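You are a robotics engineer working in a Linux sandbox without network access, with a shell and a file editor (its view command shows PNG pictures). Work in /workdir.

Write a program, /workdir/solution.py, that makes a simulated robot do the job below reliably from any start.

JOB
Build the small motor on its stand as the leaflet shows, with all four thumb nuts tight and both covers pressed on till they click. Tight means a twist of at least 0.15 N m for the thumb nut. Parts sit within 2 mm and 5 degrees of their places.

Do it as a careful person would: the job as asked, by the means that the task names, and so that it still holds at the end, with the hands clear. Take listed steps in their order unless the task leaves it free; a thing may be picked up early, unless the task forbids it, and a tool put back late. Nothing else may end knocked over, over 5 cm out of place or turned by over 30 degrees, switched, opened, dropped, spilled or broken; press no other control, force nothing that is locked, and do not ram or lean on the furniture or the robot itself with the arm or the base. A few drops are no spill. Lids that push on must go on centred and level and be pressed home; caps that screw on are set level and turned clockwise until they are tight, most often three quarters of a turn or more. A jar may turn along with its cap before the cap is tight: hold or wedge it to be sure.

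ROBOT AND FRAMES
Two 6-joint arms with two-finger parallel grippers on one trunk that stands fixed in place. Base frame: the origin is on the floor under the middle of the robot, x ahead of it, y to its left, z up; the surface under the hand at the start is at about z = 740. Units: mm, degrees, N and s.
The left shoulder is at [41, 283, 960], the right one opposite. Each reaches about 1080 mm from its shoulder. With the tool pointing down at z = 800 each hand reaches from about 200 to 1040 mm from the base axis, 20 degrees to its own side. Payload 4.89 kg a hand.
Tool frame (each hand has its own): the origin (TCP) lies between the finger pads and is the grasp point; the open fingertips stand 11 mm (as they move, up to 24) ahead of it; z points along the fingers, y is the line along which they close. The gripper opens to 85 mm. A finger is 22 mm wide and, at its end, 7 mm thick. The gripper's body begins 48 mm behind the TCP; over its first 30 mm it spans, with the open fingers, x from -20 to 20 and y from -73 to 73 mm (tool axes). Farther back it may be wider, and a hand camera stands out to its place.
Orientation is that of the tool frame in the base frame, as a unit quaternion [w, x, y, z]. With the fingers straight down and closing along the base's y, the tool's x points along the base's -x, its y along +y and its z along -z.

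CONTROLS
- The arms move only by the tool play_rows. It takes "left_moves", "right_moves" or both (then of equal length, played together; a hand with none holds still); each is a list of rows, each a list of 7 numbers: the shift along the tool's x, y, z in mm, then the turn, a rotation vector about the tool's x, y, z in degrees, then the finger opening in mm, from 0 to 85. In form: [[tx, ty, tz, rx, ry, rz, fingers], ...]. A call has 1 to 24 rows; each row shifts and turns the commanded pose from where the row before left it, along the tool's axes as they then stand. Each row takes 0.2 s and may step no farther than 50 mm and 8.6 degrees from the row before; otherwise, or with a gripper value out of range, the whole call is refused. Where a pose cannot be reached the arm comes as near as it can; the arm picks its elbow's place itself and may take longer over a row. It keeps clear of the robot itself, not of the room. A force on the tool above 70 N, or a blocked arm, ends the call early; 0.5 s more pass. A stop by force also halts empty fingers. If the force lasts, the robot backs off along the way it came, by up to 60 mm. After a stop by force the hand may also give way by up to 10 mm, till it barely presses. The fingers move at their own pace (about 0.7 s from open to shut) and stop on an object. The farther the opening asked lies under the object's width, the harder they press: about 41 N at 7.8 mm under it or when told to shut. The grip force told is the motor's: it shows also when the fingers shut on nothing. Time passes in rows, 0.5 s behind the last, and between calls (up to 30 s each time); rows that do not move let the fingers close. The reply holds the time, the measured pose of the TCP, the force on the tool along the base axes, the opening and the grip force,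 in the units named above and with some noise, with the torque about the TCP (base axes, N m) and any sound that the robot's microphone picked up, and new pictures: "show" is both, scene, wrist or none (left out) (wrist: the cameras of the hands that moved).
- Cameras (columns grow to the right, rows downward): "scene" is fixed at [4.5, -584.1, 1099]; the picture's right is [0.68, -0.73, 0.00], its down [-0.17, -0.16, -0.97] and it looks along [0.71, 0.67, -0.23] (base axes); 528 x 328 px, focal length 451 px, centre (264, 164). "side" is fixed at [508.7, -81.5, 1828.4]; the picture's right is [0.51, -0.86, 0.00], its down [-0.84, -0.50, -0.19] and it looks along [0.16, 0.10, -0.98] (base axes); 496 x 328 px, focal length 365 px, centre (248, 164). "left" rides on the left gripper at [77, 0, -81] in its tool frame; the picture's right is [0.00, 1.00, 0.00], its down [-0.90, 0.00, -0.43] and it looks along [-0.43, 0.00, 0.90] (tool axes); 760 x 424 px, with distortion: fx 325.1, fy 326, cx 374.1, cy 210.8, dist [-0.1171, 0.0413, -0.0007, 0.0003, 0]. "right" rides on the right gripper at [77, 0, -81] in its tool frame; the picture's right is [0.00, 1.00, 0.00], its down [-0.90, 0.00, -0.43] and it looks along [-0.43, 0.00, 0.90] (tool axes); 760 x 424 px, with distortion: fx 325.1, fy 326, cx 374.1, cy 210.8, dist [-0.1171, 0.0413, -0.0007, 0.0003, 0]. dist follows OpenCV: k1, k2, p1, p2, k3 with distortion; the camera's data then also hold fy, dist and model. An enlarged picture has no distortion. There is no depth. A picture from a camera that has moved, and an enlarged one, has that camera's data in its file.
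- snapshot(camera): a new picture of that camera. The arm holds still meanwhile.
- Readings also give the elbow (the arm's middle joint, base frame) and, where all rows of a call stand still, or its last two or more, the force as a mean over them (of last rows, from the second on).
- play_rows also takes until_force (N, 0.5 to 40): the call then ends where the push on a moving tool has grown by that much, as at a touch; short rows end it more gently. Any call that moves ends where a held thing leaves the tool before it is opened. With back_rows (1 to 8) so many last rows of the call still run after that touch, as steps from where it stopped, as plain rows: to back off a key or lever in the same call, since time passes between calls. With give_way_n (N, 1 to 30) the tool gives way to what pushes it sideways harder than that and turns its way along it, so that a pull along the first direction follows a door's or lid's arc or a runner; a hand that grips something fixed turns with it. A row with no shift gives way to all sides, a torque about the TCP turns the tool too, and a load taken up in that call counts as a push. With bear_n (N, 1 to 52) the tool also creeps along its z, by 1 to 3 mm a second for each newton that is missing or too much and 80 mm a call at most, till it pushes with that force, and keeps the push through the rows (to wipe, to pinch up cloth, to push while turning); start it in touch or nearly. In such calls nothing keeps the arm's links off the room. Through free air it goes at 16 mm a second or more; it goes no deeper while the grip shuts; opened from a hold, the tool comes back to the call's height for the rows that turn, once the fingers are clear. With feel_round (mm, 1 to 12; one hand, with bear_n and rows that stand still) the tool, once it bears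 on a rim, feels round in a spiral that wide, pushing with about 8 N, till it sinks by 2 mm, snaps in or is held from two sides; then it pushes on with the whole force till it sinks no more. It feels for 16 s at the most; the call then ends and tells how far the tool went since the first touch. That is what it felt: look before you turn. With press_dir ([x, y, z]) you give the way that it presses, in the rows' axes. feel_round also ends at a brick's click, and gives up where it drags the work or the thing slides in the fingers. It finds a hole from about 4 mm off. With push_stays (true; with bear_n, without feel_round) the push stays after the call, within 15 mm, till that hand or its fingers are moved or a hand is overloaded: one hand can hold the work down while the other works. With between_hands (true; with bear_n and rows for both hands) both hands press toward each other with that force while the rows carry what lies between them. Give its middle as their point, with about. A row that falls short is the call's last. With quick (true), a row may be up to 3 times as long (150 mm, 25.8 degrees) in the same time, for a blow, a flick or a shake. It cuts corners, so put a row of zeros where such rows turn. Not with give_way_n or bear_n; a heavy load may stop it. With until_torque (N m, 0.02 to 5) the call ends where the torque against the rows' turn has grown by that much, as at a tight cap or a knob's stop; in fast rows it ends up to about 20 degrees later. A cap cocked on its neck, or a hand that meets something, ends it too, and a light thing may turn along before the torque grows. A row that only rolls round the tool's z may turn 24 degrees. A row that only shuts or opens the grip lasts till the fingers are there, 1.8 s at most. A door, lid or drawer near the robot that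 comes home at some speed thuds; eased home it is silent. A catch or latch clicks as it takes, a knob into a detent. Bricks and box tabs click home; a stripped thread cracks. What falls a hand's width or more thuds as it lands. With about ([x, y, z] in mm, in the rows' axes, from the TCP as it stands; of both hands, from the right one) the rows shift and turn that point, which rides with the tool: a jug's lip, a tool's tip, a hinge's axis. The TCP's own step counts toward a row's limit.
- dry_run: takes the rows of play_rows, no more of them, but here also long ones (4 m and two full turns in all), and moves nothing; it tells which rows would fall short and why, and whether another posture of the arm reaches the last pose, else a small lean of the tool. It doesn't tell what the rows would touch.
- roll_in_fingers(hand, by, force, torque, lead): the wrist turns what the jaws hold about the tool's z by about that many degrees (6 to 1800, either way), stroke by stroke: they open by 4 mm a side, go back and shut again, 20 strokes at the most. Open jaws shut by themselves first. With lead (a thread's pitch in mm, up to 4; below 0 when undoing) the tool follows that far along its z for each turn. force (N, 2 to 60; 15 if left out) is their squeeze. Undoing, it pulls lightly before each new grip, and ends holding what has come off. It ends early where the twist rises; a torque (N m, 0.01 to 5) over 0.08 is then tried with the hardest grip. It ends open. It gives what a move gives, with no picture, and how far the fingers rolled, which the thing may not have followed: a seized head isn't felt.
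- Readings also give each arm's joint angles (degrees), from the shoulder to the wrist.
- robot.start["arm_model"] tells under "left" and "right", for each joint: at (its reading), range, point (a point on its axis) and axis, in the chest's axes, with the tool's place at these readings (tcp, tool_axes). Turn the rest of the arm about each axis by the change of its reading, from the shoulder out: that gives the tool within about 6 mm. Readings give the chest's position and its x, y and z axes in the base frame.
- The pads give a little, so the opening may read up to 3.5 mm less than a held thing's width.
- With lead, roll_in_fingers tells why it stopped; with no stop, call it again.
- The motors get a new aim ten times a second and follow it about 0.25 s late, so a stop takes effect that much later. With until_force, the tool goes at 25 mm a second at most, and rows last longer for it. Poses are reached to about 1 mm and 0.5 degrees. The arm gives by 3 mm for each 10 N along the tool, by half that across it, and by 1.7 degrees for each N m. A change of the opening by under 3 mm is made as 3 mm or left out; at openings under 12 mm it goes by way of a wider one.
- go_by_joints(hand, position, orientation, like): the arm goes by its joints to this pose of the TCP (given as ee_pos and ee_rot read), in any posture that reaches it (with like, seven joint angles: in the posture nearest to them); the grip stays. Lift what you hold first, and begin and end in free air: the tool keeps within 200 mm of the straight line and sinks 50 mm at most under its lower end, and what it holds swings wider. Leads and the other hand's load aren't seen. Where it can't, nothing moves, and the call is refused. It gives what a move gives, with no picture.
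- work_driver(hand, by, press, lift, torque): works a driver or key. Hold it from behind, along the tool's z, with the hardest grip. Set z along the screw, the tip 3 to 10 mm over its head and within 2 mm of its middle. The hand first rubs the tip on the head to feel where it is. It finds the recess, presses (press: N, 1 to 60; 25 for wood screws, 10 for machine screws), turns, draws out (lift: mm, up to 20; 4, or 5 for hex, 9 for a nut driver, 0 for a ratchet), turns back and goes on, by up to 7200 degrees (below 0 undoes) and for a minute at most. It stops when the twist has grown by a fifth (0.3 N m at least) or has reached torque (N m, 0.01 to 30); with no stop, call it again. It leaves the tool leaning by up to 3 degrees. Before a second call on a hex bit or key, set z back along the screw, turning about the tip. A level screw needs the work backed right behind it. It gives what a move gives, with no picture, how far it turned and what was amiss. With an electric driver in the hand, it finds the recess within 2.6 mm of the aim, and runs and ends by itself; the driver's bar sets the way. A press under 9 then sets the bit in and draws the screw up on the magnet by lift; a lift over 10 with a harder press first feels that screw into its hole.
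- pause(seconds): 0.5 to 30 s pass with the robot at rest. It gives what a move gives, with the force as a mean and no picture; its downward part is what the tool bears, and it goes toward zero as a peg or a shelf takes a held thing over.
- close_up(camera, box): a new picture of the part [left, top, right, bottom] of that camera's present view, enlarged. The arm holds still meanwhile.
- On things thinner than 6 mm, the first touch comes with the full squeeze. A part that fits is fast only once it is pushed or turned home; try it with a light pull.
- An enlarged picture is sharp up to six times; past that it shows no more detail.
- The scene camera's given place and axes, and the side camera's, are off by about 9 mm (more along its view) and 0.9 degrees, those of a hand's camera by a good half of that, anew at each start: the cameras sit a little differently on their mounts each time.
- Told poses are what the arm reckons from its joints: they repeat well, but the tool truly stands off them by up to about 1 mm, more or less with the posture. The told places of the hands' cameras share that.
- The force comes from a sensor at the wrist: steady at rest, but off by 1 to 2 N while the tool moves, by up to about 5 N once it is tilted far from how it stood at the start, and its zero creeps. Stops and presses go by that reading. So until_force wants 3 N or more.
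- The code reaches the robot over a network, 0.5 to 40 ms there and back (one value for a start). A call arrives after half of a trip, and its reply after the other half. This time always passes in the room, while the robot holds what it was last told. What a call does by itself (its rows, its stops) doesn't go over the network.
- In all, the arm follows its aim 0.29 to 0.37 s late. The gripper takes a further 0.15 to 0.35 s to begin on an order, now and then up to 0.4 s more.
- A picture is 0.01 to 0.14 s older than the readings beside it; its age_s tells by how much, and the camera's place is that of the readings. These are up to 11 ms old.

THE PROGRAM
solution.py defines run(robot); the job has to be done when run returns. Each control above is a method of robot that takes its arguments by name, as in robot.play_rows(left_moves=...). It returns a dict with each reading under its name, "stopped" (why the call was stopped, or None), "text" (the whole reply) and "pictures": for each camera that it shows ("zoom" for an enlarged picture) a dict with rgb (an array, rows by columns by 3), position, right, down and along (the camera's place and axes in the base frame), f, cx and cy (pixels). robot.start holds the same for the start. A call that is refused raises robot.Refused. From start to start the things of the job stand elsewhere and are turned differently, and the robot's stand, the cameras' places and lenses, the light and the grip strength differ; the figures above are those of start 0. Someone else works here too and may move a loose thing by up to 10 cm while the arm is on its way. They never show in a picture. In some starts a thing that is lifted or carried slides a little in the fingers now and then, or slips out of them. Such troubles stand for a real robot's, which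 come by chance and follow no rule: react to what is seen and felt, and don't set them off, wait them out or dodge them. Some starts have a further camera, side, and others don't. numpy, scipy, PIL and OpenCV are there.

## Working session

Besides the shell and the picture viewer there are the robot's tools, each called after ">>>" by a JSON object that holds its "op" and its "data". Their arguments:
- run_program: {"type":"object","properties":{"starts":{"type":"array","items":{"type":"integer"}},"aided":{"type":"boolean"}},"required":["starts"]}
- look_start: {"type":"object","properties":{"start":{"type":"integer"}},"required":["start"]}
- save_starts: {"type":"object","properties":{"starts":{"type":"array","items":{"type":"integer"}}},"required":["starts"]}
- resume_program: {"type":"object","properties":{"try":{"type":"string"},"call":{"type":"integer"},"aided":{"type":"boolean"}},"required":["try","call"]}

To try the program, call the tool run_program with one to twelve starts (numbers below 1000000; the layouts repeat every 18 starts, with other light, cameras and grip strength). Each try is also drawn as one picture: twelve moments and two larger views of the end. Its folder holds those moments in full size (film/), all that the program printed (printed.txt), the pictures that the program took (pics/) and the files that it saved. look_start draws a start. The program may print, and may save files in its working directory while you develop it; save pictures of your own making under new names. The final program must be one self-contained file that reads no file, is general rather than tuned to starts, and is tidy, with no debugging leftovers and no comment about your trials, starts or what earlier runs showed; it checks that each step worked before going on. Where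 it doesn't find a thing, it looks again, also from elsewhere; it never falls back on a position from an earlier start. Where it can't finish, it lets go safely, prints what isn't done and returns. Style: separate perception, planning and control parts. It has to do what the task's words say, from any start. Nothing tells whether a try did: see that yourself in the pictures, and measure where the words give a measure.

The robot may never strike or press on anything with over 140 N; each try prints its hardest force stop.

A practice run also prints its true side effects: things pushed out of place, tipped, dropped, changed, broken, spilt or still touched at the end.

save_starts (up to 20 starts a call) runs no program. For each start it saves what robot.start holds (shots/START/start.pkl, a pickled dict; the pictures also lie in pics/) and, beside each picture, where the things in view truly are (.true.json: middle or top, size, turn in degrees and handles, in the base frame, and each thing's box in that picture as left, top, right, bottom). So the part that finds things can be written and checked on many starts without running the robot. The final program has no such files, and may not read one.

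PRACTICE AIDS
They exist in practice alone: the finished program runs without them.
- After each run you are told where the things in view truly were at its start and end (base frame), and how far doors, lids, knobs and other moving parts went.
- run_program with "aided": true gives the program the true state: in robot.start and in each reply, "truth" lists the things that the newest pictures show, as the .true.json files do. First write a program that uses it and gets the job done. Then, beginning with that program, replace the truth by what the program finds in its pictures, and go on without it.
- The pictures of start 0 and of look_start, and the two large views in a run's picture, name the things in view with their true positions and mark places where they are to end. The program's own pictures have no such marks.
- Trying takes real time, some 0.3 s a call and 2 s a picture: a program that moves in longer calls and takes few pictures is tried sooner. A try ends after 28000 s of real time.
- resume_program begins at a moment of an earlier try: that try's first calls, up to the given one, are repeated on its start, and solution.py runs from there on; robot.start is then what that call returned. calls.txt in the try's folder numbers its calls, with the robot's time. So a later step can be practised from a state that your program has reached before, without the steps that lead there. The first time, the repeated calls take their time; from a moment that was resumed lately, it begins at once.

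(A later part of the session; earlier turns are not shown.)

```bash
cd /workdir; cat dev/src/60_job.py
```

```text
# =================================================================================================
# The job
# =================================================================================================

class Bench:
    """What is known of the things on the bench."""

    def __init__(self):
        self.stand = self.leaflet = self.post = None
        self.loose = []
        self.fitted = []  # the seats that have their parts

    def motor(self, stand, without=None):
        return [(STAND, stand)] + [(seat.kind.shape, seat.pose(stand)) for seat in self.fitted if seat is not without]

    def fixtures(self, without=None):
        things = self.motor(self.stand, without)
        if self.leaflet:
            things += [(LEAFLET_SHEET, self.leaflet @ LEAFLET_FRONT), (LEAFLET_FLOOR, self.leaflet)]
        return things + ([(POST.shape, self.post)] if self.post else [])

    def obstacles(self, without=None):
        return self.fixtures(without) + [(part.kind.shape, part.pose) for part in self.loose if part is not without]

    def wanted(self, kind):
        return kind.count - sum(seat.kind is kind for seat in self.fitted)

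    def likeliest(self, kind):
        """The loose parts of a kind, no more of them than there can be."""
        return sorted((part for part in self.loose if part.kind is kind), key=lambda p: -p.score)[:self.wanted(kind)]

    def missing(self):
        return [kind for kind in KINDS if len(self.likeliest(kind)) < self.wanted(kind)]

    def update(self, view):
        """Takes in what a wide picture shows."""
        view = among(view, self.fixtures())
        colours = colour_map(view)
        self.loose = [part for part in self.loose if not has_gone(view, colours, part)]
        for seen in detect(view, [kind for kind in KINDS if self.wanted(kind)] + [POST] * (self.post is None)):
            known = [p for p in self.loose if np.linalg.norm((p.pose.p - seen.pose.p)[:2]) < 6 + p.kind.radius / 2]
            if seen.kind is POST:
                self.post = seen.pose
            elif known and known[0].kind is seen.kind:
                known[0].pose, known[0].score = seen.pose, max(seen.score, known[0].score)
            elif not known or seen.score > known[0].score:
                self.loose = [p for p in self.loose if p not in known] + [seen]


LOOKOUTS = [(-30, 140, 35), (-30, -140, -35), (-30, -420, 35), (-30, 420, -35), (-220, -150, 0), (-220, 150, 0),
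            (130, -280, -35), (130, 280, 35), (-220, -440, -35), (-220, 440, 35), (130, -520, 0), (130, 520, 0),
            (-20, 200, -80), (-20, -200, 80), (-100, 0, 0)]  # x and y from the stand, and the hand's yaw
NUDGES = [(0, 0), (0, 0), (0.8, 0), (-0.8, 0), (0, 0.8), (0, -0.8)]  # aims tried in turn for a part that catches
NUT_SEATS = [seat for seat in SEATS if seat.kind is NUT]
NUT_TRAVEL = 4.75  # from the start of its thread to where a nut bears
ROUNDS = [(0.12, 12.5), (0.25, 5.0)]  # the nuts are tightened crosswise: N m, and degrees a row


class Builder:
    def __init__(self, robot):
        self.arms = {side: Arm(robot, side) for side in SIDES}
        self.arm = self.arms["left"]  # the one at work
        self.bench = Bench()

    # ---- getting about

    def park(self, arm):
        home = Pose((560, 640 * SIDES[arm.side], 1000), hand_down())
        if np.linalg.norm(arm.tool.p - home.p) > 30:
            arm.rise()
            arm.move(home, rest=0)

    def travel(self, side, target, opening=None):
        """Sets an empty hand to work at a pose at a safe height, with the other one out of the way."""
        for other in self.arms.values():
            if other.side != side:
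                self.park(other)
        self.arm = self.arms[side]
        self.arm.rise()
        self.arm.opening = self.arm.opening if opening is None else opening
        self.arm.move(target)
        return self.arm

    def hover(self, side, tool, opening):
        return self.travel(side, tool.raised(max(HOVER_Z - tool.p[2], 15)), opening)

    def look_from(self, side, spot, height, yaw=0.0):
        """Brings a hand as near to this place as it may go."""
        place, shoulder = vec(*spot[:2], height), vec(60, 420 * SIDES[side], height)
        for back, lean in itertools.product(range(0, 600, 20), (0.0, 8.0)):
            tool = Pose(place + back * unit(shoulder - place), hand_down(yaw, lean))
            if reaches(side, tool, 10) and clearance(side, tool, 85, self.bench.fixtures()) > 20:
                return self.travel(side, tool, 85.0)
        raise Trouble("there is no place to look from")

    def sides(self):
        """The hand at work first."""
        return sorted(SIDES, key=lambda side: side != self.arm.side)

    # ---- getting to know the bench

    def find_stand(self):
        bench, found = self.bench, [find_stand(arm.view(arm.lens)) for arm in self.arms.values()]
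        for spot in [(720, 100), (800, -50), (800, 250), (600, 100)]:
            if max(score for score, _ in found) < 0.85:
                arm = self.travel("left", Pose((*spot, 1060), hand_down(0, 8)))
                found.append(find_stand(arm.snapshot()))
        score, bench.stand = max(found, key=lambda f: f[0])
        note("stand", score, bench.stand)
        if score < 0.7:
            raise Stuck("the stand isn't to be seen")

    def calibrate(self, arm):
        """Finds how the camera truly sits on the hand, from its own pads and the stand; and so the stand."""
        pads, views, guess = [], [], self.bench.stand
        for opening in (85.0, 12.0):
            if abs(arm.width - opening) > 1:
                arm.set_opening(opening, rest=2)
            view = arm.close_up((190, 205, 570, 417))
            view.screens = []
            pads.append((view, pad_shape(arm.width)))
        arm.mount = fit_mount(pads)
        for yaw in (30 * SIDES[arm.side], -30 * SIDES[arm.side]):
            self.look_from(arm.side, guess.p + (10, 0, 0), 950, yaw)
            if not views:
                guess = locate_stand(arm.look_at(guess.apply(MOTOR_BOUNDS), 40), guess)
            views.append(arm.look_at(guess.apply(MOTOR_BOUNDS), 8))
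        arm.mount, arm.stand, support = fit_mount_and_stand(pads, views, arm.mount, guess)
        note("joint", arm.side, arm.mount, support, arm.stand)
        return support

    def get_ready(self):
        """Finds the stand, the cameras' true places, the leaflet and the loose parts."""
        bench, views = self.bench, []
        self.find_stand()
        for side, dy in (("right", -270), ("left", 290)):
            own = [self.look_from(side, bench.stand.p + (dx, dy, 0), 1060).overview() for dx in (-130, 70)]
            if not any(self.calibrate(self.arm) > 0.6 for _ in range(3)):
                raise Stuck("the stand isn't seen clearly")
            for view in own:
                view.pose = view.told @ self.arm.mount
            bench.stand, views = self.arm.stand, views + own
        views.append(self.look_from("left", bench.stand.p + (70, 0, 0), 1060).overview())
        score, bench.leaflet = find_leaflet(self.arm.snapshot(), bench.stand)
        note("leaflet", score, bench.stand.local(bench.leaflet.p), bench.leaflet.yaw)
        views.append(self.look_from("left", bench.stand.p + (-130, 0, 0), 1060).overview())
        for view in reversed(views):
            bench.update(view)
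        self.search([(bench.stand.p + (x, y, 0), yaw) for x, y, yaw in LOOKOUTS[:8]])
        note("post", bench.post, "parts", [(p.kind, p.pose.p[:2].round(), p.score) for p in bench.loose])

    def look_round(self, spot, yaw=0.0):
        aside = spot[1] - self.bench.stand.p[1]
        side = self.arm.side if abs(aside) < 160 else "left" if aside > 0 else "right"
        self.bench.update(self.look_from(side, spot, 1030, yaw).overview())
        note("looked", spot[:2], "missing", self.bench.missing(), "near", [(p.kind, p.pose.p[:2].round(), p.score) for p in self.bench.loose if np.linalg.norm((p.pose.p - spot)[:2]) < 150])

    def search(self, lookouts):
        """Looks from one place after another till every part is accounted for."""
        for spot, yaw in lookouts:
            if self.bench.missing():
                self.look_round(spot, yaw)

    def search_near(self, spot, count):
        lookouts = [(self.bench.stand.p + (x, y, 0), yaw) for x, y, yaw in LOOKOUTS]
        self.search(sorted(lookouts, key=lambda lookout: np.linalg.norm((lookout[0] - spot)[:2]))[:count])

    # ---- close looks

    def see_motor(self, otherwise):
        """The stand's frame as the front end shield now lies in it, seen from where the hand is."""
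        arm = self.arm
        view = arm.look_at(arm.stand.apply(MOTOR_BOUNDS), 8)
        if arm.load:
            view = among(view, [(arm.load.kind.shape, view.tool @ arm.load.grip.held)])
        fit = fit_motor(view, self.bench.fitted, arm.stand, (1, 1, 0.5, 0, 0, 0.3))
        note(" motor", fit.values, fit.support, fit.count)
        return fit.pose if fit.count > 100 and fit.support > 0.5 else otherwise

    def see_load(self, thorough=False):
        """Finds the held part's pose in the fingers anew; returns whether it has slid or swung there."""
        arm, load = self.arm, self.arm.load
        view = arm.look_at(hull(load.kind, arm.tool @ load.gripped), 10)
        spread = (0.5, 0.3, 0.3, 0.3, 0.3, 1.0 * bool(load.kind.period))
        fit = fit_in_hand(view, load.kind, load.gripped, load.grip.pivot, spread)
        note(" load", fit.values, fit.support, fit.count)
        load.grip.held = fit.pose
        if thorough or fit.support < 0.8 * load.support or np.linalg.norm(fit.values[:3]) > 0.8:
            wide = search_in_hand(view, load.kind, load.gripped, load.grip.pivot)
            note(" load, wide", load.gripped.inverse() @ wide.pose, wide.support, wide.count)
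            if wide.support > fit.support + 0.08:
                load.grip.held, load.gripped, load.support = wide.pose, wide.pose, wide.support
                return True
        return False

    def see_seated(self, seat):
        """How far above its place a part stands on the motor; None if it isn't seen there."""
        stand = self.see_motor(self.arm.stand)
        place = seat.pose(stand)
        view = among(self.arm.look_at(hull(seat.kind, place), 12), self.bench.motor(stand, without=seat))
        fit = fit_seated(view, seat.kind, place, seat.entry)
        note(" seated", fit.pose.p - place.p, fit.values[5], fit.support, fit.count)
        return fit.pose.p[2] - place.p[2] if fit.support > 0.3 else None

    # ---- taking a part and putting it down

    def choose(self, seat):
        """The plan for the handiest part, and whether it only brings that part nearer."""
        bench = self.bench
        if not bench.likeliest(seat.kind):
            self.search_near(self.arm.tool.p, len(LOOKOUTS))
        parts = bench.likeliest(seat.kind)
        plans = [plan_fitting(part, seat, bench.stand, bench.obstacles(part)) for part in parts]
        best = min(filter(None, plans), key=lambda plan: plan.cost, default=None)
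        for part in parts if best is None or best.cost > 45 else ():
            relay = plan_relay(part, seat, bench.stand, bench.obstacles(part))
            if relay and (best is None or relay.cost < best.cost):
                return relay, True
        if not parts:
            raise Stuck(f"the {seat.kind.name} isn't to be found")
        if best is None:
            bench.loose.remove(parts[0])
            self.look_round(parts[0].pose.p)
            raise Trouble("no hand can take it")
        return best, False

    def pick(self, plan):
        grip, kind, bench = plan.grip, plan.part.kind, self.bench
        note("plan", kind, grip.side, "lean", grip.lean, "width", grip.width, grip.tool(plan.source), grip.tool(plan.goal), plan.cost)
        arm = self.hover(grip.side, grip.tool(plan.source).raised(grip.depth + 6), grip.opening)
        bench.loose.remove(plan.part)
        pose = Pose((*plan.source.p[:2], arm.stand.p[2] - STAND_HEIGHT), plan.source.R)
        for margin, reach, least in ((30, 5.0, 0.4), (12, 2.0, 0.3)):
            fit = fit_on_bench([among(arm.look_at(hull(kind, pose), margin), bench.obstacles())], kind, pose, reach)
            note(" on bench", fit.pose, fit.support, fit.count)
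            if fit.support < least:
                raise Trouble("it isn't where it was")
            pose, over = fit.pose, grip.tool(fit.pose).raised(grip.depth + 6)
            if arm.above(over) > 3:
                arm.descend(over, max(75 - kind.height, 20))
        if grip.opening - grip.width < 6:
            arm.settle(over)
        arm.move(grip.tool(pose), step=5, rest=0, until_force=6)
        arm.set_opening(0)
        note(" shut", arm.width, arm.force, arm.tool.p - grip.tool(pose).p)
        if abs(arm.width - grip.width) > 3.5:
            arm.set_opening(grip.opening)
            raise Trouble("the fingers missed it")
        held = arm.tool.inverse() @ pose
        held.p[1] = 0
        view = arm.look_at(hull(kind, arm.tool @ held), 10)
        fit = fit_in_hand(view, kind, held, grip.pivot, (1, 0.3, 0.4, 0, 0, 1.5 * bool(kind.period)))
        note(" gripped", fit.values, fit.support, fit.count)
        grip.held = fit.pose
        arm.load = Load(kind, grip, pose, fit.pose, fit.support)

    def carry(self, goal):
        """Lifts the load over all that stands about and brings it above the goal."""
        arm, grip = self.arm, self.arm.load.grip
        arm.move(*[grip.tool(lifted(pose)) for pose in (arm.tool @ grip.held, goal)], step=30)
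        return self.see_load()

    def let_go(self):
        self.arm.set_opening(self.arm.width + 8)
        self.arm.rise()

    def set_down(self, goal):
        """Stands the load on the bench."""
        arm, load = self.arm, self.arm.load
        goal = Pose((*goal.p[:2], arm.stand.p[2] - STAND_HEIGHT), goal.R)
        self.carry(goal)
        tool = load.grip.tool(goal)
        arm.descend(tool.raised(6), 70)
        arm.lower(12, 1.5, 4)
        note(" set down", arm.tool.p - tool.p)
        if arm.above(tool) > 4:
            raise Trouble("something was in the way")
        self.bench.loose.append(Part(load.kind, upright((*goal.p[:2], TABLE_Z), goal.yaw), 1.0))
        self.let_go()

    def put_away(self):
        """Frees the hand: the rotor goes back into its rest, any other part to a free place on the bench."""
        arm, load, bench = self.arm, self.arm.load, self.bench
        spots = [] if load.kind is ROTOR else free_spots(load.kind, arm.tool.p, bench.stand, bench.obstacles())
        for spot in spots + [load.source]:
            stance = best_stance(load.grip, spot, ANY_YAW, bench.obstacles(), load.grip.opening)
            if arm.load and (stance or spot is load.source):
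                with contextlib.suppress(Trouble):
                    self.set_down(stance[1] if stance else spot)

    # ---- fitting a part

    def put_in(self, seat, yaw):
        """Brings the load to its seat and feels it home."""
        arm, grip, stand = self.arm, self.arm.load.grip, self.arm.stand
        slid = self.carry(seat.pose(stand, yaw))
        for attempt, nudge in enumerate(NUDGES):
            if slid and stance_cost(grip, seat.pose(self.bench.stand, yaw).raised(seat.rest), self.bench.obstacles(),
                                    min(grip.width + 8, 85), least=0.5) is None:
                raise Trouble("it has slid in the fingers")
            if attempt == 0:
                stand = self.see_motor(stand)
            arm.descend(grip.tool(seat.pose(stand, yaw)).raised(seat.entry + 10), 25)
            slid = self.see_load(thorough=attempt > 0)
            stand = self.see_motor(stand)
            tool = grip.tool(seat.pose(stand, yaw)).shifted((*nudge, 0))
            checkpoint(self, "over " + seat.kind.name)
            arm.move(tool.raised(seat.entry + 2.5), step=6, rest=0, until_force=6)
            arm.settle(tool.raised(seat.entry + 2.5))
            note(" above", arm.tool.p - tool.p, arm.force)
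            if arm.slide_home(tool, seat, feel_round=seat.firm and attempt > 0):
                return
            arm.shift(UP * (seat.entry + 10 - arm.above(tool)), 8)
        raise Trouble("it doesn't go home")

    def place(self, seat):
        while True:
            plan, relay = self.choose(seat)
            self.pick(plan)
            if not relay:
                break
            self.set_down(plan.goal)
        self.put_in(seat, plan.goal.yaw - seat.pose(self.bench.stand).yaw)
        self.bench.fitted.append(seat)
        self.let_go()
        self.see_seated(seat)

    def press_on(self, seat, limit):
        """Presses on a part's top with shut fingers; returns how far above its place it went."""
        bench = self.bench
        plan = plan_press(seat.pose(bench.stand).raised(seat.kind.height), self.sides(), bench.obstacles(seat))
        if plan is None:
            raise Trouble("no hand can press on it")
        grip, top = plan
        arm = self.hover(grip.side, grip.tool(top).raised(8), 0.0)
        tool = grip.tool(top.shifted(self.see_motor(arm.stand).p - bench.stand.p))
        arm.descend(tool.raised(seat.rest + 6), 15)
        height = arm.press(limit).p[2] - tool.p[2]
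        note(" pressed to", height)
        arm.rise()
        return height

    def press_lid(self):
        """One finger presses the lid on while the other holds the loose end shield down."""
        plan = plan_lid_press(self.bench.stand, self.sides())
        if plan is None:
            raise Trouble("no hand can press on it")
        side, yaw, lean = plan
        stand = self.arms[side].stand
        tool = lid_press_pose(stand, yaw, lean)
        arm = self.hover(side, tool, 85.0)
        note(" shield", fit_motor(arm.look_at(stand.apply(MOTOR_BOUNDS), 8), self.bench.fitted, stand, (3, 1, 2, 1, 4, 1)))
        arm.descend(tool.raised(10), 15)
        note(" pressed to", arm.press(66, stand.apply(0.66 * LID_POINT + 0.34 * RIM_POINT)).p - tool.p)
        arm.rise()
        note(" shield", fit_motor(arm.look_at(stand.apply(MOTOR_BOUNDS), 8), self.bench.fitted, stand, (3, 1, 2, 1, 4, 1)))

    def snap_on(self, seat):
        snaps = sum(arm.snaps for arm in self.arms.values())
        self.press_lid() if seat.kind is LID else self.press_on(seat, 55)
        height = self.see_seated(seat)
        if sum(arm.snaps for arm in self.arms.values()) == snaps and (height is None or height > 0.8):
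            raise Trouble("it didn't click")

    def over_nut(self, seat):
        """Brings open fingers round a nut, at the beginning of their swing."""
        bench = self.bench
        stroke = plan_stroke(seat.pose(bench.stand).p, self.sides(), bench.obstacles(seat))
        if stroke is None:
            raise Trouble("no hand can turn it")
        note(" stroke", stroke.grip.side, stroke.grip.lean, stroke.first, stroke.last)
        grip, stand = stroke.grip, self.arms[stroke.grip.side].stand
        arm = self.hover(grip.side, grip.tool(upright(seat.pose(stand).p, stroke.first)).raised(12), grip.width + 9)
        place = seat.pose(self.see_motor(stand))
        tool = grip.tool(upright(place.p, stroke.first))
        arm.descend(tool, 14)
        arm.settle(tool, 0.3, 8)
        return stroke, place

    def run_down(self, seat):
        """Turns a nut down till it nearly bears; one that bore alone would tip the end shield."""
        (stroke, place), gap = self.over_nut(seat), NUT_TRAVEL
        for _ in range(3):
            bears = self.arm.screw(stroke, 360 * (gap - 0.5) / PITCH, 24.0, 0.12)
            seen = nut_gap(self.arm.look_at(hull(NUT, place.raised(1)), 8), place)
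            if bears or seen is None or seen < 1.0:
                break
            gap = min(seen, NUT_TRAVEL)
        self.arm.rise()
        if seen is not None and seen > 1.8:
            raise Trouble("it doesn't run down its thread")

    def tighten(self, seat, twist, step):
        stroke, place = self.over_nut(seat)
        tight = self.arm.screw(stroke, 1000.0, step, twist)
        nut_gap(self.arm.look_at(hull(NUT, place), 8), place)
        self.arm.rise()
        if not tight:
            raise Trouble("it doesn't get tight")

    def secure(self, seat):
        """Does what a part needs once it lies in its place."""
        if seat.kind in (LID, COVER):
            self.snap_on(seat)
        elif seat.kind is NUT:
            self.run_down(seat)
        elif seat.kind is BEARING and not seat.firm and self.press_on(seat, 15) > 2:
            raise Trouble("it sticks")

    # ---- the whole job

    def recover(self):
        """After a trouble: frees the hand and looks at how things now stand."""
        arm, spot = self.arm, self.arm.tool.p
        if arm.load:
            self.put_away()
        else:
            arm.rise()
            self.look_round(spot)
            self.search_near(spot, 4)

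    def persist(self, tries, step, seat, *details):
        """Does a step, and again after a trouble."""
        for left in reversed(range(tries)):
            try:
                if self.arm.load:
                    raise Trouble("the hand isn't free")
                return step(seat, *details)
            except Trouble as trouble:
                note("TROUBLE", seat.kind, trouble)
                checkpoint(self, "trouble")
                with contextlib.suppress(Trouble):
                    self.recover()
                if not left:
                    raise Stuck(f"{seat.kind.name}: {trouble}") from trouble

    def fit(self, seat):
        self.persist(7, self.place, seat)
        self.persist(3, self.secure, seat)
        if seat is NUT_SEATS[-1]:
            checkpoint(self, "nuts down")
            for (twist, step), nut in itertools.product(ROUNDS, NUT_SEATS):
                self.persist(2, self.tighten, nut, twist, step)
        checkpoint(self, "done " + seat.kind.name)

    def build(self):
        self.get_ready()
        checkpoint(self, "ready")
        for seat in SEATS:
            self.fit(seat)


def run(robot):
    builder = Builder(robot)
    try:
        builder.build()
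        print("The motor is built.")
    except (Stuck, Trouble, robot.Refused) as trouble:
        left = [seat.kind.name for seat in SEATS if seat not in builder.bench.fitted]
        print(f"Stopped: {trouble}. Not fitted: {', '.join(left) or 'none'}.")
    for arm in builder.arms.values():
        with contextlib.suppress(Trouble, robot.Refused):
            builder.park(arm)
```

```bash
cd /workdir; cat dev/lib.py dev/x7.py dev/x6.py dev/build.py dev/dbg.py; ls runs | tail -30; grep -h "DATA\|NOT FOUND\|TROUBLE" runs/021_start*/log.txt | cut -c1-150 | head -200
```

```text
import glob,pickle,sys,os,json
sys.path.insert(0,'/workdir/dev')
from mont import mont
for f in sorted(glob.glob('/workdir/dev/src/*.py')): exec(compile(open(f).read(),f,'exec'))
np.set_printoptions(precision=2,suppress=True,linewidth=170)
def note(*a): pass
def checkpoint(*a): pass
def rundir(r): return sorted(glob.glob(f'/workdir/runs/{r}*'))[0]
def pic(r,n):
    d=pickle.load(open(f'{rundir(r)}/p{n:04d}.cam','rb')); d['rgb']=cv2.imread(f'{rundir(r)}/p{n:04d}.png')[...,::-1].copy(); return d
def loadpic(path):
    d=json.load(open(path[:-4]+'.json')); d={k:(np.array(v) if isinstance(v,list) else v) for k,v in d.items()}
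    d['rgb']=cv2.imread(path)[...,::-1].copy(); return d
def draw(view,items,crop=None,zoom=1,gain=1):
    im=np.clip(view.rgb[...,::-1]*float(gain),0,255).astype('u1')
    im=cv2.resize(im,None,fx=zoom,fy=zoom,interpolation=cv2.INTER_CUBIC); allp=[]
    for shape,pose in items:
        P,N=edges_in_view(view,shape,pose); px=(view.project(pose.apply(P))+.5)*zoom-.5; allp.append(px)
        for u in px: cv2.circle(im,(int(u[0]*16),int(u[1]*16)),12,(255,0,255),-1,cv2.LINE_AA,4)
    if crop and len(np.vstack(allp)):
        a=np.vstack(allp); lo=np.maximum(a.min(0)-crop,0).astype(int); hi=(a.max(0)+crop).astype(int); im=im[lo[1]:hi[1],lo[0]:hi[0]]
    return im
def heat(views,poses,fn,A,B,blur=0.12,occl=None):
    """score of edges fn(a,b) over a grid; returns array"""
    H=np.zeros((len(B),len(A)))
    for v,pose in zip(views,poses):
        sg=max(blur*v.scale(pose.p),1.0); im=v.tones(sg)
        for j,b in enumerate(B):
            S=np.stack([fn(a,b) for a in A])
            px=v.project(pose.apply(S[...,:3])); t=unit(v.project(pose.apply(S[...,:3]+.1*S[...,3:]))-px); n=t[...,::-1]*(1,-1)
            g=np.linalg.norm(read_pixels(im,px+n*sg*.7)-read_pixels(im,px-n*sg*.7),axis=-1)*v.shows(px)
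            H[j]+=(g/(g+.4)).sum(1)/np.maximum(v.shows(px).sum(1),1)
    return H/len(views)
def peaks(H,A,B,n=12):
    m=(H==ndimage.maximum_filter(H,5)); j,i=np.nonzero(m); o=np.argsort(-H[j,i])[:n]
    return ' '.join(f'({A[i[k]]:.2f},{B[j[k]]:.2f}):{H[j[k],i[k]]:.2f}' for k in o)
_a=np.radians(np.arange(0,360,4.))
def circ(r,z): return np.column_stack([r*np.cos(_a),r*np.sin(_a),z+0*_a,-np.sin(_a),np.cos(_a),0*_a])
def sq(h,z,c=10,hy=None):
    t=np.linspace(-1,1,24); o=[]; hy=hy or h
    for s in(-1,1):
        o.append(np.column_stack([t*(h-c),0*t+s*hy,0*t+z,0*t+1,0*t,0*t])); o.append(np.column_stack([0*t+s*h,t*(hy-c),0*t+z,0*t,0*t+1,0*t]))
    return np.vstack(o)
PAL=np.array([(60,110,60),(0,0,0),(200,200,200),(0,200,255),(0,0,255),(255,60,0),(0,255,0),(120,60,120)],'u1')
def hand_screen(v,w): return (Shape([],hand_solids(w)[:8]),v.told@CAMERA_MOUNT.inverse())
import re
def mounts(r):
    o={}
    for l in open(f'{rundir(r)}/log.txt'):
        m=re.search(r'joint (\w+) <\[(.*?)\] r\[(.*?)\]> \S+ <\[(.*?)\] r\[(.*?)\]>',l)
        if m:
            v=[np.array(g.split(),float) for g in m.groups()[1:]]; o[m[1]]=(Pose(v[0],turn(*v[1])),Pose(v[2],turn(*v[3])))
    return o
def vw(r,n,mount,w=85):
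    v=View(pic(r,n),mount); v.tool=v.told@CAMERA_MOUNT.inverse(); v.screens=[(Shape([],hand_solids(w)[:8]),v.tool)]; return v
import io,zlib
class _U(pickle.Unpickler):
    def persistent_load(self,k): return None if k[0]=='robot' else np.zeros(k[1],'u1') if k[0]=='img' else {**{('k',k.name):k for k in KINDS+[POST]},**{('s',i):s for i,s in enumerate(SEATS)}}[k]
    def find_class(self,m,n): return globals()[n] if n in globals() and not m.startswith('numpy') else super().find_class(m,n)
def ck(r,n=None):
    fs=sorted(glob.glob(f'{rundir(r)}/ck_*.pkl')); f=[f for f in fs if n is None or int(f[-8:-4])<=n][-1]
    return _U(io.BytesIO(zlib.decompress(open(f,'rb').read()))).load()[1]
def calls(r):
    o={}
    for l in open(f'{rundir(r)}/replies.txt'):
        m=re.match(r'\[(\d+)\] (\w+) (.*)',l)
        if m: o[int(m[1])]=(m[2],m[3])
    return o
def bview(r,n,b,w=85):
    side=re.search(r'camera=(\w+)',calls(r)[n][1])[1]; return vw(r,n,b.arms[side].mount,w)
def grid(ims,cols,path='v/m.png',h=None):
    if h: ims=[cv2.resize(i,None,fx=h/i.shape[0],fy=h/i.shape[0],interpolation=cv2.INTER_AREA) for i in ims]
    H=max(i.shape[0] for i in ims); W=max(i.shape[1] for i in ims); rows=-(-len(ims)//cols); o=np.zeros((rows*H,cols*W,3),'u1')
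    for k,i in enumerate(ims): o[k//cols*H:k//cols*H+i.shape[0],k%cols*W:k%cols*W+i.shape[1]]=i
    cv2.imwrite('/workdir/'+path,o)
def label(im,t,y=14):
    cv2.putText(im,t,(2,y),0,.5,(0,0,0),3); cv2.putText(im,t,(2,y),0,.5,(0,255,255)); return im
def look_about(b,middle,size):
    side='left' if middle[1]>b.bench.stand.p[1]-60 else 'right'
    n=[]
    for bearings in ((0,25,-25),(120,95,70,45),(-120,-95,-70,-45)):
        tool=plan_view(side,middle,bearings,b.bench.obstacles())
        if tool:
            b.travel(side,tool,85.0).look_at(middle+size*np.vstack([np.eye(3),-np.eye(3)]),10); n.append(_CALLS[0])
    return n
def main(b):
    b.get_ready(); bench=b.bench
    rng=np.random.default_rng(int(bench.stand.p[0]*1000)%100000)
    order=[ROTOR,LID,COVER,BLOCK,CAPACITOR,WHEEL,SLEEVE,NUT,SLEEVE,BEARING,NUT,SHIELD,STATOR]
    for kind in order:
        try:
            plans=[]
            for part in bench.likeliest(kind):
                for spot in free_spots(kind,vec(bench.stand.p[0]-60,part.pose.p[1],TABLE_Z),bench.stand,bench.obstacles(part),3):
                    if spot.p[0]>600: plans.append(plan_carry(part,spot,ANY_YAW[1::2],bench.obstacles(part),leans=LEANS[:5]))
                if any(plans): break
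            plan=min(filter(None,plans),key=lambda p:p.cost,default=None)
            if not plan: continue
            b.pick(plan); arm=b.arm; grip=plan.grip
            at=plan.goal.p
            try:
                high=grip.tool(lifted(plan.goal,rng.uniform(800,900) if kind not in(STATOR,SHIELD,ROTOR) else 790))
                arm.move(grip.tool(lifted(arm.tool@grip.held)),grip.tool(lifted(plan.goal)),step=30)
                lean=rng.uniform(35,55)*(-1 if rng.random()<.5 and at[0]<720 else .8); yaw=rng.uniform(-70,70)
                for k in range(5):
                    t=Pose(high.p,hand_down(yaw,lean))
                    if reaches(arm.side,t) and clearance(arm.side,t,85,bench.obstacles())>15: arm.move(t.raised(max(HOVER_Z-t.p[2],0)),t); break
                    yaw=rng.uniform(-70,70); lean=abs(lean)*.8
                arm.set_opening(85,rest=3)
            except Trouble as e: note('TROUBLE',e); at=arm.tool.p
            arm.rise()
            for dx,dy,yaw in ((0,0,0),(0,170,30),(0,-170,-30),(-130,0,0)):
                v=b.look_from(arm.side,at+(dx,dy,0),1030,yaw).overview(); n0=_CALLS[0]
                bench.loose=[p for p in bench.loose if not p.kind.count or not has_gone(among(v,bench.fixtures()),colour_map(among(v,bench.fixtures())),p)]
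                S=strays(v,bench.obstacles(),[kind])
                if S: break
            if not S: note('NOT FOUND',kind); continue
            m=min(S,key=lambda p:np.linalg.norm((p-at)[:2]))
            checkpoint(b,'data')
            n=look_about(b,m,0.9*kind.bulk)
            note('DATA',kind.name,'|',n0,'|',*n,'|',*m)
            r=max(kind.bulk*.75,75 if kind is ROTOR else 0)
            bench.loose.append(Part(Kind('blob',0,Shape([],[Tube(r,0,kind.bulk)]),kind.bulk,r,[],(),0),upright((*m[:2],TABLE_Z))))
        except Trouble as e:
            note('TROUBLE',kind,e); b.arm.set_opening(min(b.arm.width+10,85)); b.arm.rise()
def main(b):
    # all steps but the screwing; parts that fail are skipped where the rest can go on
    Builder.run_down=lambda s,seat: None
    ROUNDS.clear()
    if b.bench.stand is None: b.get_ready(); checkpoint(b,'ready')
    out=[]
    for seat in SEATS:
        if seat in b.bench.fitted: continue
        try: b.fit(seat)
        except Stuck as e:
            note('STUCK',e); out.append(str(e))
            if seat.kind in (BEARING,STATOR,ROTOR,SHIELD): break
            if seat not in b.bench.fitted: b.bench.fitted.append(seat)
    print(out)
    for a in b.arms.values(): b.park(a)
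"""build.py [-final] [-ck FILE] tails...   lines holding only a note(...) call are dropped in the final build"""
import glob,sys,re,base64,ast
a=sys.argv[1:]
s=''.join(open(f).read() for f in sorted(glob.glob('/workdir/dev/src/*.py')))
if a[:1]==['-final']:
    drop=set()
    for n in ast.walk(ast.parse(s)):
        if isinstance(n,ast.Expr) and isinstance(n.value,ast.Call) and getattr(n.value.func,'id','') in('note','checkpoint'):
            drop|=set(range(n.lineno,n.end_lineno+1))
    s=''.join(l for k,l in enumerate(s.splitlines(True),1) if k not in drop)
else:
    ck=None
    if a[:1]==['-ck']: ck=open(glob.glob(a[1])[0],'rb').read(); a=a[2:]
    s+='\nCK=%r\n'%(ck and base64.b64encode(ck))
    for t in ['dbg']+a: s+='\n'+open(f'/workdir/dev/{t}.py').read()
open('/workdir/solution.py','w').write(s); compile(s,'s','exec')
import pickle, io, base64, time, zlib, traceback
np.set_printoptions(precision=2,suppress=True,linewidth=200)
_LOG=[]; _CALLS=[0]; _T0=time.time(); _REC=[]; _B=[None]
def _fmt(x):
    if isinstance(x,Pose): return f"<{x.p} r{turn_vector(x.R) if x.R[2,2]>0 else turn_vector(x.R@hand_down().T)}>"
    if isinstance(x,(float,np.floating)): return f"{x:.2f}"
    if isinstance(x,(list,tuple)): return '('+' '.join(map(_fmt,x))+')'
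    if isinstance(x,Kind): return x.name
    return str(x)
def note(*a):
    with open('log.txt','a') as f: f.write(f"[{_CALLS[0]}] "+' '.join(map(_fmt,a))+'\n')
def _named(): return {**{('k',k.name):k for k in KINDS+[POST]},**{('s',i):s for i,s in enumerate(SEATS)}}
class _P(pickle.Pickler):
    def persistent_id(self,o):
        if isinstance(o,_Robot): return ('robot',)
        if isinstance(o,(Kind,Seat)):
            for k,v in _named().items():
                if v is o: return k
        if isinstance(o,np.ndarray) and o.size>100000: return ('img',o.shape)
class _U(pickle.Unpickler):
    def persistent_load(self,k): return self.robot if k[0]=='robot' else np.zeros(k[1],'u1') if k[0]=='img' else _named()[k]
    def find_class(self,m,n): return globals()[n] if n in globals() and not m.startswith('numpy') else super().find_class(m,n)
def checkpoint(b,name):
    import sys,types
    m=sys.modules.get(Pose.__module__)
    if m is None or getattr(m,'Pose',None) is not Pose:
        m=types.ModuleType(Pose.__module__); m.__dict__.update(globals()); sys.modules[Pose.__module__]=m
    f=io.BytesIO(); _P(f).dump((_CALLS[0],b)); open(f'ck_{_CALLS[0]:04d}.pkl','wb').write(zlib.compress(f.getvalue()))
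    note('CHECKPOINT',name,'real',time.time()-_T0,'cpu',time.process_time())
class _Robot:
    def __init__(s,r): s._r=r; s.start=r.start; s.Refused=r.Refused
    def __getattr__(s,n):
        f=getattr(s._r,n)
        def call(**k):
            t0=time.time(); r=f(**k); _CALLS[0]+=1
            with open('replies.txt','a') as o:
                o.write(f"[{_CALLS[0]}] {n} real={time.time()-t0:.1f} "+' '.join(f"{a}={(str(len(v))+'x'+str(np.round(np.sum(v,0)[:6],2))+str(v[-1][6])) if a.endswith('moves') else v}" for a,v in k.items())+'\n'+'\n'.join('    '+l for l in r.get('text','').splitlines() if not any(w in l for w in('joint angles','elbow','chest')))+'\n')
            for c,p in (r.get('pictures') or {}).items():
                cv2.imwrite(f'p{_CALLS[0]:04d}.png',p['rgb'][...,::-1]); _REC.append(0)
                pickle.dump({**{a:b for a,b in p.items() if a!='rgb'},'truth':r.get('truth')},open(f'p{_CALLS[0]:04d}.cam','wb'))
            return r
        return call
def run(robot):
    r=_Robot(robot)
    if CK:
        u=_U(io.BytesIO(zlib.decompress(base64.b64decode(CK)))); u.robot=r; _CALLS[0],b=u.load()
    else: b=Builder(r)
    try: main(b)
    except Exception: note(traceback.format_exc()); print(traceback.format_exc()[-1500:])
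    note('END real',time.time()-_T0,'cpu',time.process_time())
def main(b): b.build()
016_start13
016_start3
016_start5
017_start10
018_start10
019_start10
020_start0
020_start12
020_start14
020_start15
020_start16
020_start2
020_start4
020_start5
020_start6
020_start7
020_start8
020_start9
021_start0
021_start1
021_start10
021_start11
021_start13
021_start16
021_start17
021_start3
021_start5
021_start7
021_start8
021_start9
[50] DATA rotor | 43 | 45 47 50 | 535.14 381.18 761.96
[71] DATA terminal box lid | 64 | 66 68 71 | 678.26 341.29 755.36
[93] DATA encoder cover | 86 | 88 90 93 | 877.33 -165.54 755.15
[115] DATA terminal block | 108 | 110 112 115 | 702.94 140.58 788.79
[137] DATA encoder wheel | 130 | 132 134 137 | 540.88 -336.06 748.43
[147] TROUBLE it slipped out of the fingers
[156] DATA spacer sleeve | 149 | 151 153 156 | 791.45 56.18 785.22
[162] TROUBLE thumb nut it isn't where it was
[185] DATA spacer sleeve | 178 | 180 182 185 | 694.31 -222.13 744.50
[205] DATA bearing | 199 | 201 203 205 | 774.72 2.63 747.80
[227] DATA thumb nut | 219 | 222 224 227 | 707.63 60.07 788.05
[249] DATA rear end shield | 242 | 244 246 249 | 771.38 -96.25 761.38
[271] DATA stator | 264 | 266 268 271 | 738.47 537.72 768.00
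[50] DATA rotor | 43 | 45 47 50 | 593.63 471.53 761.46
[72] DATA encoder cover | 65 | 67 69 72 | 733.24 -194.68 755.57
[82] TROUBLE it slipped out of the fingers
[92] DATA terminal block | 85 | 87 89 92 | 590.68 125.16 747.81
[114] DATA capacitor | 107 | 109 111 114 | 702.29 139.44 790.56
[120] TROUBLE encoder wheel it isn't where it was
[143] DATA spacer sleeve | 136 | 138 140 143 | 694.35 -254.51 743.99
[163] DATA thumb nut | 157 | 159 161 163 | 936.35 -80.12 745.47
[184] DATA spacer sleeve | 177 | 179 181 184 | 616.56 -246.61 744.57
[205] DATA bearing | 198 | 201 203 205 | 779.33 52.12 788.93
[227] DATA thumb nut | 220 | 222 224 227 | 678.14 -46.79 745.98
[248] DATA rear end shield | 241 | 243 245 248 | 868.03 -288.53 761.36
[271] DATA stator | 264 | 266 268 271 | 796.71 427.86 768.40
[50] DATA rotor | 43 | 45 47 50 | 672.13 371.60 761.46
[71] DATA encoder cover | 64 | 66 68 71 | 786.87 -239.92 755.65
[93] DATA terminal block | 86 | 88 90 93 | 692.37 214.39 748.17
[99] TROUBLE encoder wheel it isn't where it was
[122] DATA spacer sleeve | 115 | 117 119 122 | 708.66 -164.58 744.14
[143] DATA thumb nut | 136 | 138 140 143 | 692.04 -92.52 745.81
[165] DATA spacer sleeve | 158 | 160 162 165 | 675.39 132.00 744.17
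[185] DATA bearing | 179 | 181 183 185 | 671.41 203.22 747.89
[207] DATA thumb nut | 200 | 202 204 207 | 714.08 -183.70 746.05
[228] DATA rear end shield | 221 | 223 225 228 | 608.85 -243.53 761.65
[50] DATA rotor | 43 | 45 47 50 | 608.44 280.58 762.02
[55] TROUBLE terminal box lid it isn't where it was
[78] DATA encoder cover | 71 | 73 75 78 | 782.75 -57.28 755.66
[88] TROUBLE it slipped out of the fingers
[97] DATA terminal block | 90 | 92 94 97 | 650.33 418.78 748.17
[119] DATA capacitor | 112 | 114 116 119 | 630.13 -177.86 748.96
[141] DATA encoder wheel | 134 | 136 138 141 | 739.77 193.09 748.73
[163] DATA spacer sleeve | 156 | 158 160 163 | 704.33 -276.58 744.12
[184] DATA thumb nut | 177 | 179 181 184 | 871.75 -407.01 746.11
[206] DATA spacer sleeve | 199 | 201 203 206 | 771.58 -343.95 744.65
[227] DATA bearing | 220 | 222 224 227 | 742.35 -88.36 747.79
[248] DATA thumb nut | 241 | 243 245 248 | 508.47 -165.42 745.94
[269] DATA rear end shield | 262 | 264 266 269 | 761.63 -220.62 761.56
[297] DATA stator | 290 | 292 294 297 | 810.92 399.14 768.43
[50] DATA rotor | 43 | 45 47 50 | 618.92 407.84 761.71
[71] DATA terminal box lid | 64 | 66 68 71 | 803.93 410.92 754.98
[93] DATA encoder cover | 86 | 88 90 93 | 750.52 -149.25 755.61
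[114] DATA capacitor | 107 | 109 111 114 | 761.24 -373.97 749.13
[135] DATA encoder wheel | 128 | 130 132 135 | 683.34 -125.77 749.26
[156] DATA spacer sleeve | 149 | 151 153 156 | 701.38 -77.29 744.11
[177] DATA thumb nut | 170 | 172 174 177 | 789.96 -272.53 746.08
[198] DATA spacer sleeve | 191 | 193 195 198 | 637.36 -48.88 744.24
[217] DATA bearing | 213 | 215 217 | 599.15 330.01 747.99
[238] DATA thumb nut | 231 | 233 235 238 | 664.23 249.19 745.72
[260] DATA rear end shield | 253 | 255 257 260 | 699.62 -282.91 761.10
[50] DATA rotor | 43 | 45 47 50 | 786.73 290.88 761.26
[71] DATA terminal box lid | 64 | 66 68 71 | 848.74 436.77 755.29
[93] DATA encoder cover | 86 | 88 90 93 | 751.94 -183.61 755.29
[115] DATA capacitor | 108 | 110 112 115 | 680.17 384.94 749.52
[137] DATA encoder wheel | 130 | 132 134 137 | 740.05 -248.41 748.82
[158] DATA spacer sleeve | 151 | 153 155 158 | 785.76 -73.21 744.40
[178] DATA thumb nut | 172 | 174 176 178 | 717.46 -220.21 745.40
[199] DATA spacer sleeve | 192 | 195 197 199 | 807.53 10.13 786.36
[220] DATA bearing | 213 | 215 217 220 | 994.97 378.45 747.44
[242] DATA thumb nut | 235 | 237 239 242 | 700.44 -316.49 746.03
[263] DATA rear end shield | 256 | 258 260 263 | 881.47 -353.05 761.10
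[291] DATA stator | 284 | 286 288 291 | 701.64 235.38 767.62
[50] DATA rotor | 43 | 45 47 50 | 660.51 462.94 761.32
[71] DATA terminal box lid | 64 | 66 68 71 | 811.58 519.55 755.35
[93] DATA encoder cover | 86 | 88 90 93 | 790.63 38.27 755.86
[115] DATA terminal block | 108 | 110 112 115 | 846.86 483.21 748.00
[121] TROUBLE encoder wheel it isn't where it was
[144] DATA spacer sleeve | 137 | 139 141 144 | 673.76 -99.95 744.17
[165] DATA thumb nut | 158 | 160 162 165 | 788.67 -174.70 745.61
[187] DATA spacer sleeve | 180 | 182 184 187 | 611.05 -165.22 744.28
[209] DATA bearing | 202 | 204 206 209 | 835.41 331.71 747.92
[218] TROUBLE it slipped out of the fingers
[229] DATA thumb nut | 221 | 224 226 229 | 716.78 123.69 746.03
[249] DATA rear end shield | 243 | 245 247 249 | 932.65 -8.88 761.51
[276] DATA stator | 270 | 272 274 276 | 956.12 465.72 768.01
[50] DATA rotor | 43 | 45 47 50 | 656.15 359.55 761.32
[72] DATA encoder cover | 65 | 67 69 72 | 675.83 -273.74 755.22
[93] DATA capacitor | 86 | 88 90 93 | 599.54 -85.01 749.34
[113] DATA encoder wheel | 106 | 108 110 113 | 827.53 -85.82 749.27
[134] DATA spacer sleeve | 127 | 130 132 134 | 715.41 5.18 785.24
[156] DATA thumb nut | 149 | 151 153 156 | 863.63 -290.67 745.38
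[178] DATA spacer sleeve | 171 | 173 175 178 | 776.68 -70.95 744.55
[199] DATA bearing | 193 | 195 197 199 | 927.63 396.21 747.25
[221] DATA thumb nut | 214 | 216 218 221 | 874.98 -328.00 745.98
[242] DATA rear end shield | 235 | 237 239 242 | 793.51 -224.62 761.12
[264] DATA stator | 257 | 259 261 264 | 878.09 455.68 767.85
[50] DATA rotor | 43 | 45 47 50 | 657.53 422.50 761.36
[71] DATA terminal box lid | 64 | 67 69 71 | 850.11 -62.26 754.74
[91] DATA encoder cover | 84 | 86 88 91 | 857.65 -277.04 755.68
[113] DATA terminal block | 106 | 108 110 113 | 665.80 76.31 747.50
[134] DATA capacitor | 127 | 129 131 134 | 736.82 247.85 749.36
[158] DATA encoder wheel | 151 | 153 155 158 | 571.59 -239.68 748.68
[164] TROUBLE spacer sleeve it isn't where it was
[189] DATA thumb nut | 181 | 184 186 189 | 756.60 60.39 786.56
[210] DATA spacer sleeve | 203 | 205 207 210 | 752.60 70.98 784.70
[231] DATA bearing | 224 | 226 228 231 | 601.58 163.72 747.71
[253] DATA thumb nut | 246 | 248 250 253 | 648.50 -302.82 745.84
[275] DATA rear end shield | 268 | 270 272 275 | 813.25 -210.64 761.60
[303] DATA stator | 296 | 298 300 303 | 878.59 418.10 768.10
[50] DATA rotor | 43 | 45 47 50 | 729.19 491.47 761.53
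[72] DATA terminal box lid | 65 | 67 69 72 | 741.36 256.77 754.56
[94] DATA encoder cover | 87 | 89 91 94 | 764.90 -118.50 755.32
[116] DATA terminal block | 109 | 111 113 116 | 694.40 352.76 748.31
[137] DATA capacitor | 130 | 132 134 137 | 703.53 189.48 790.72
[159] DATA encoder wheel | 151 | 154 156 159 | 747.01 6.33 749.05
[180] DATA spacer sleeve | 173 | 175 177 180 | 745.47 -298.45 744.31
[201] DATA thumb nut | 194 | 196 198 201 | 702.53 -94.66 746.12
[224] DATA spacer sleeve | 216 | 219 221 224 | 631.17 32.00 744.52
[245] DATA bearing | 238 | 240 242 245 | 632.58 -99.95 747.55
[266] DATA thumb nut | 259 | 261 263 266 | 726.01 -248.75 746.22
[287] DATA rear end shield | 280 | 282 284 287 | 865.62 -268.56 760.92
[50] DATA rotor | 43 | 45 47 50 | 772.24 226.65 761.59
[71] DATA terminal box lid | 64 | 66 68 71 | 743.97 543.01 754.61
[93] DATA encoder cover | 86 | 88 90 93 | 629.28 -143.52 755.86
[114] DATA terminal block | 108 | 110 112 114 | 877.28 151.84 786.33
[135] DATA encoder wheel | 129 | 131 133 135 | 625.76 -196.90 748.80
[158] DATA spacer sleeve | 150 | 153 155 158 | 629.57 -3.50 744.60
[179] DATA thumb nut | 172 | 174 176 179 | 828.62 -181.10 746.11
[199] DATA spacer sleeve | 192 | 194 196 199 | 707.21 -245.18 744.59
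[208] TROUBLE it slipped out of the fingers
[217] DATA bearing | 211 | 213 215 217 | 814.93 -23.59 747.91
[238] DATA thumb nut | 231 | 233 235 238 | 858.14 -334.14 745.43
[258] DATA rear end shield | 252 | 254 256 258 | 949.91 -267.69 761.67
[261] TROUBLE stator it isn't where it was
[50] DATA rotor | 43 | 45 47 50 | 752.14 325.66 761.55
[71] DATA terminal box lid | 64 | 66 68 71 | 719.12 593.15 755.07
[81] TROUBLE it slipped out of the fingers
[93] DATA encoder cover | 85 | 88 90 93 | 638.99 89.90 755.43
[116] DATA capacitor | 110 | 112 114 116 | 759.56 145.84 789.52
[137] NOT FOUND encoder wheel
[160] DATA spacer sleeve | 152 | 155 157 160 | 770.55 -14.07 743.86
[166] TROUBLE thumb nut it isn't where it was
[190] DATA spacer sleeve | 183 | 185 187 190 | 652.54 -133.93 744.46
[212] DATA bearing | 205 | 207 209 212 | 563.89 335.18 747.44
[234] DATA thumb nut | 227 | 230 232 234 | 762.57 48.88 786.70
[256] DATA rear end shield | 249 | 251 253 256 | 676.39 -295.59 761.41
[279] DATA stator | 272 | 274 276 279 | 572.74 523.33 767.74
```

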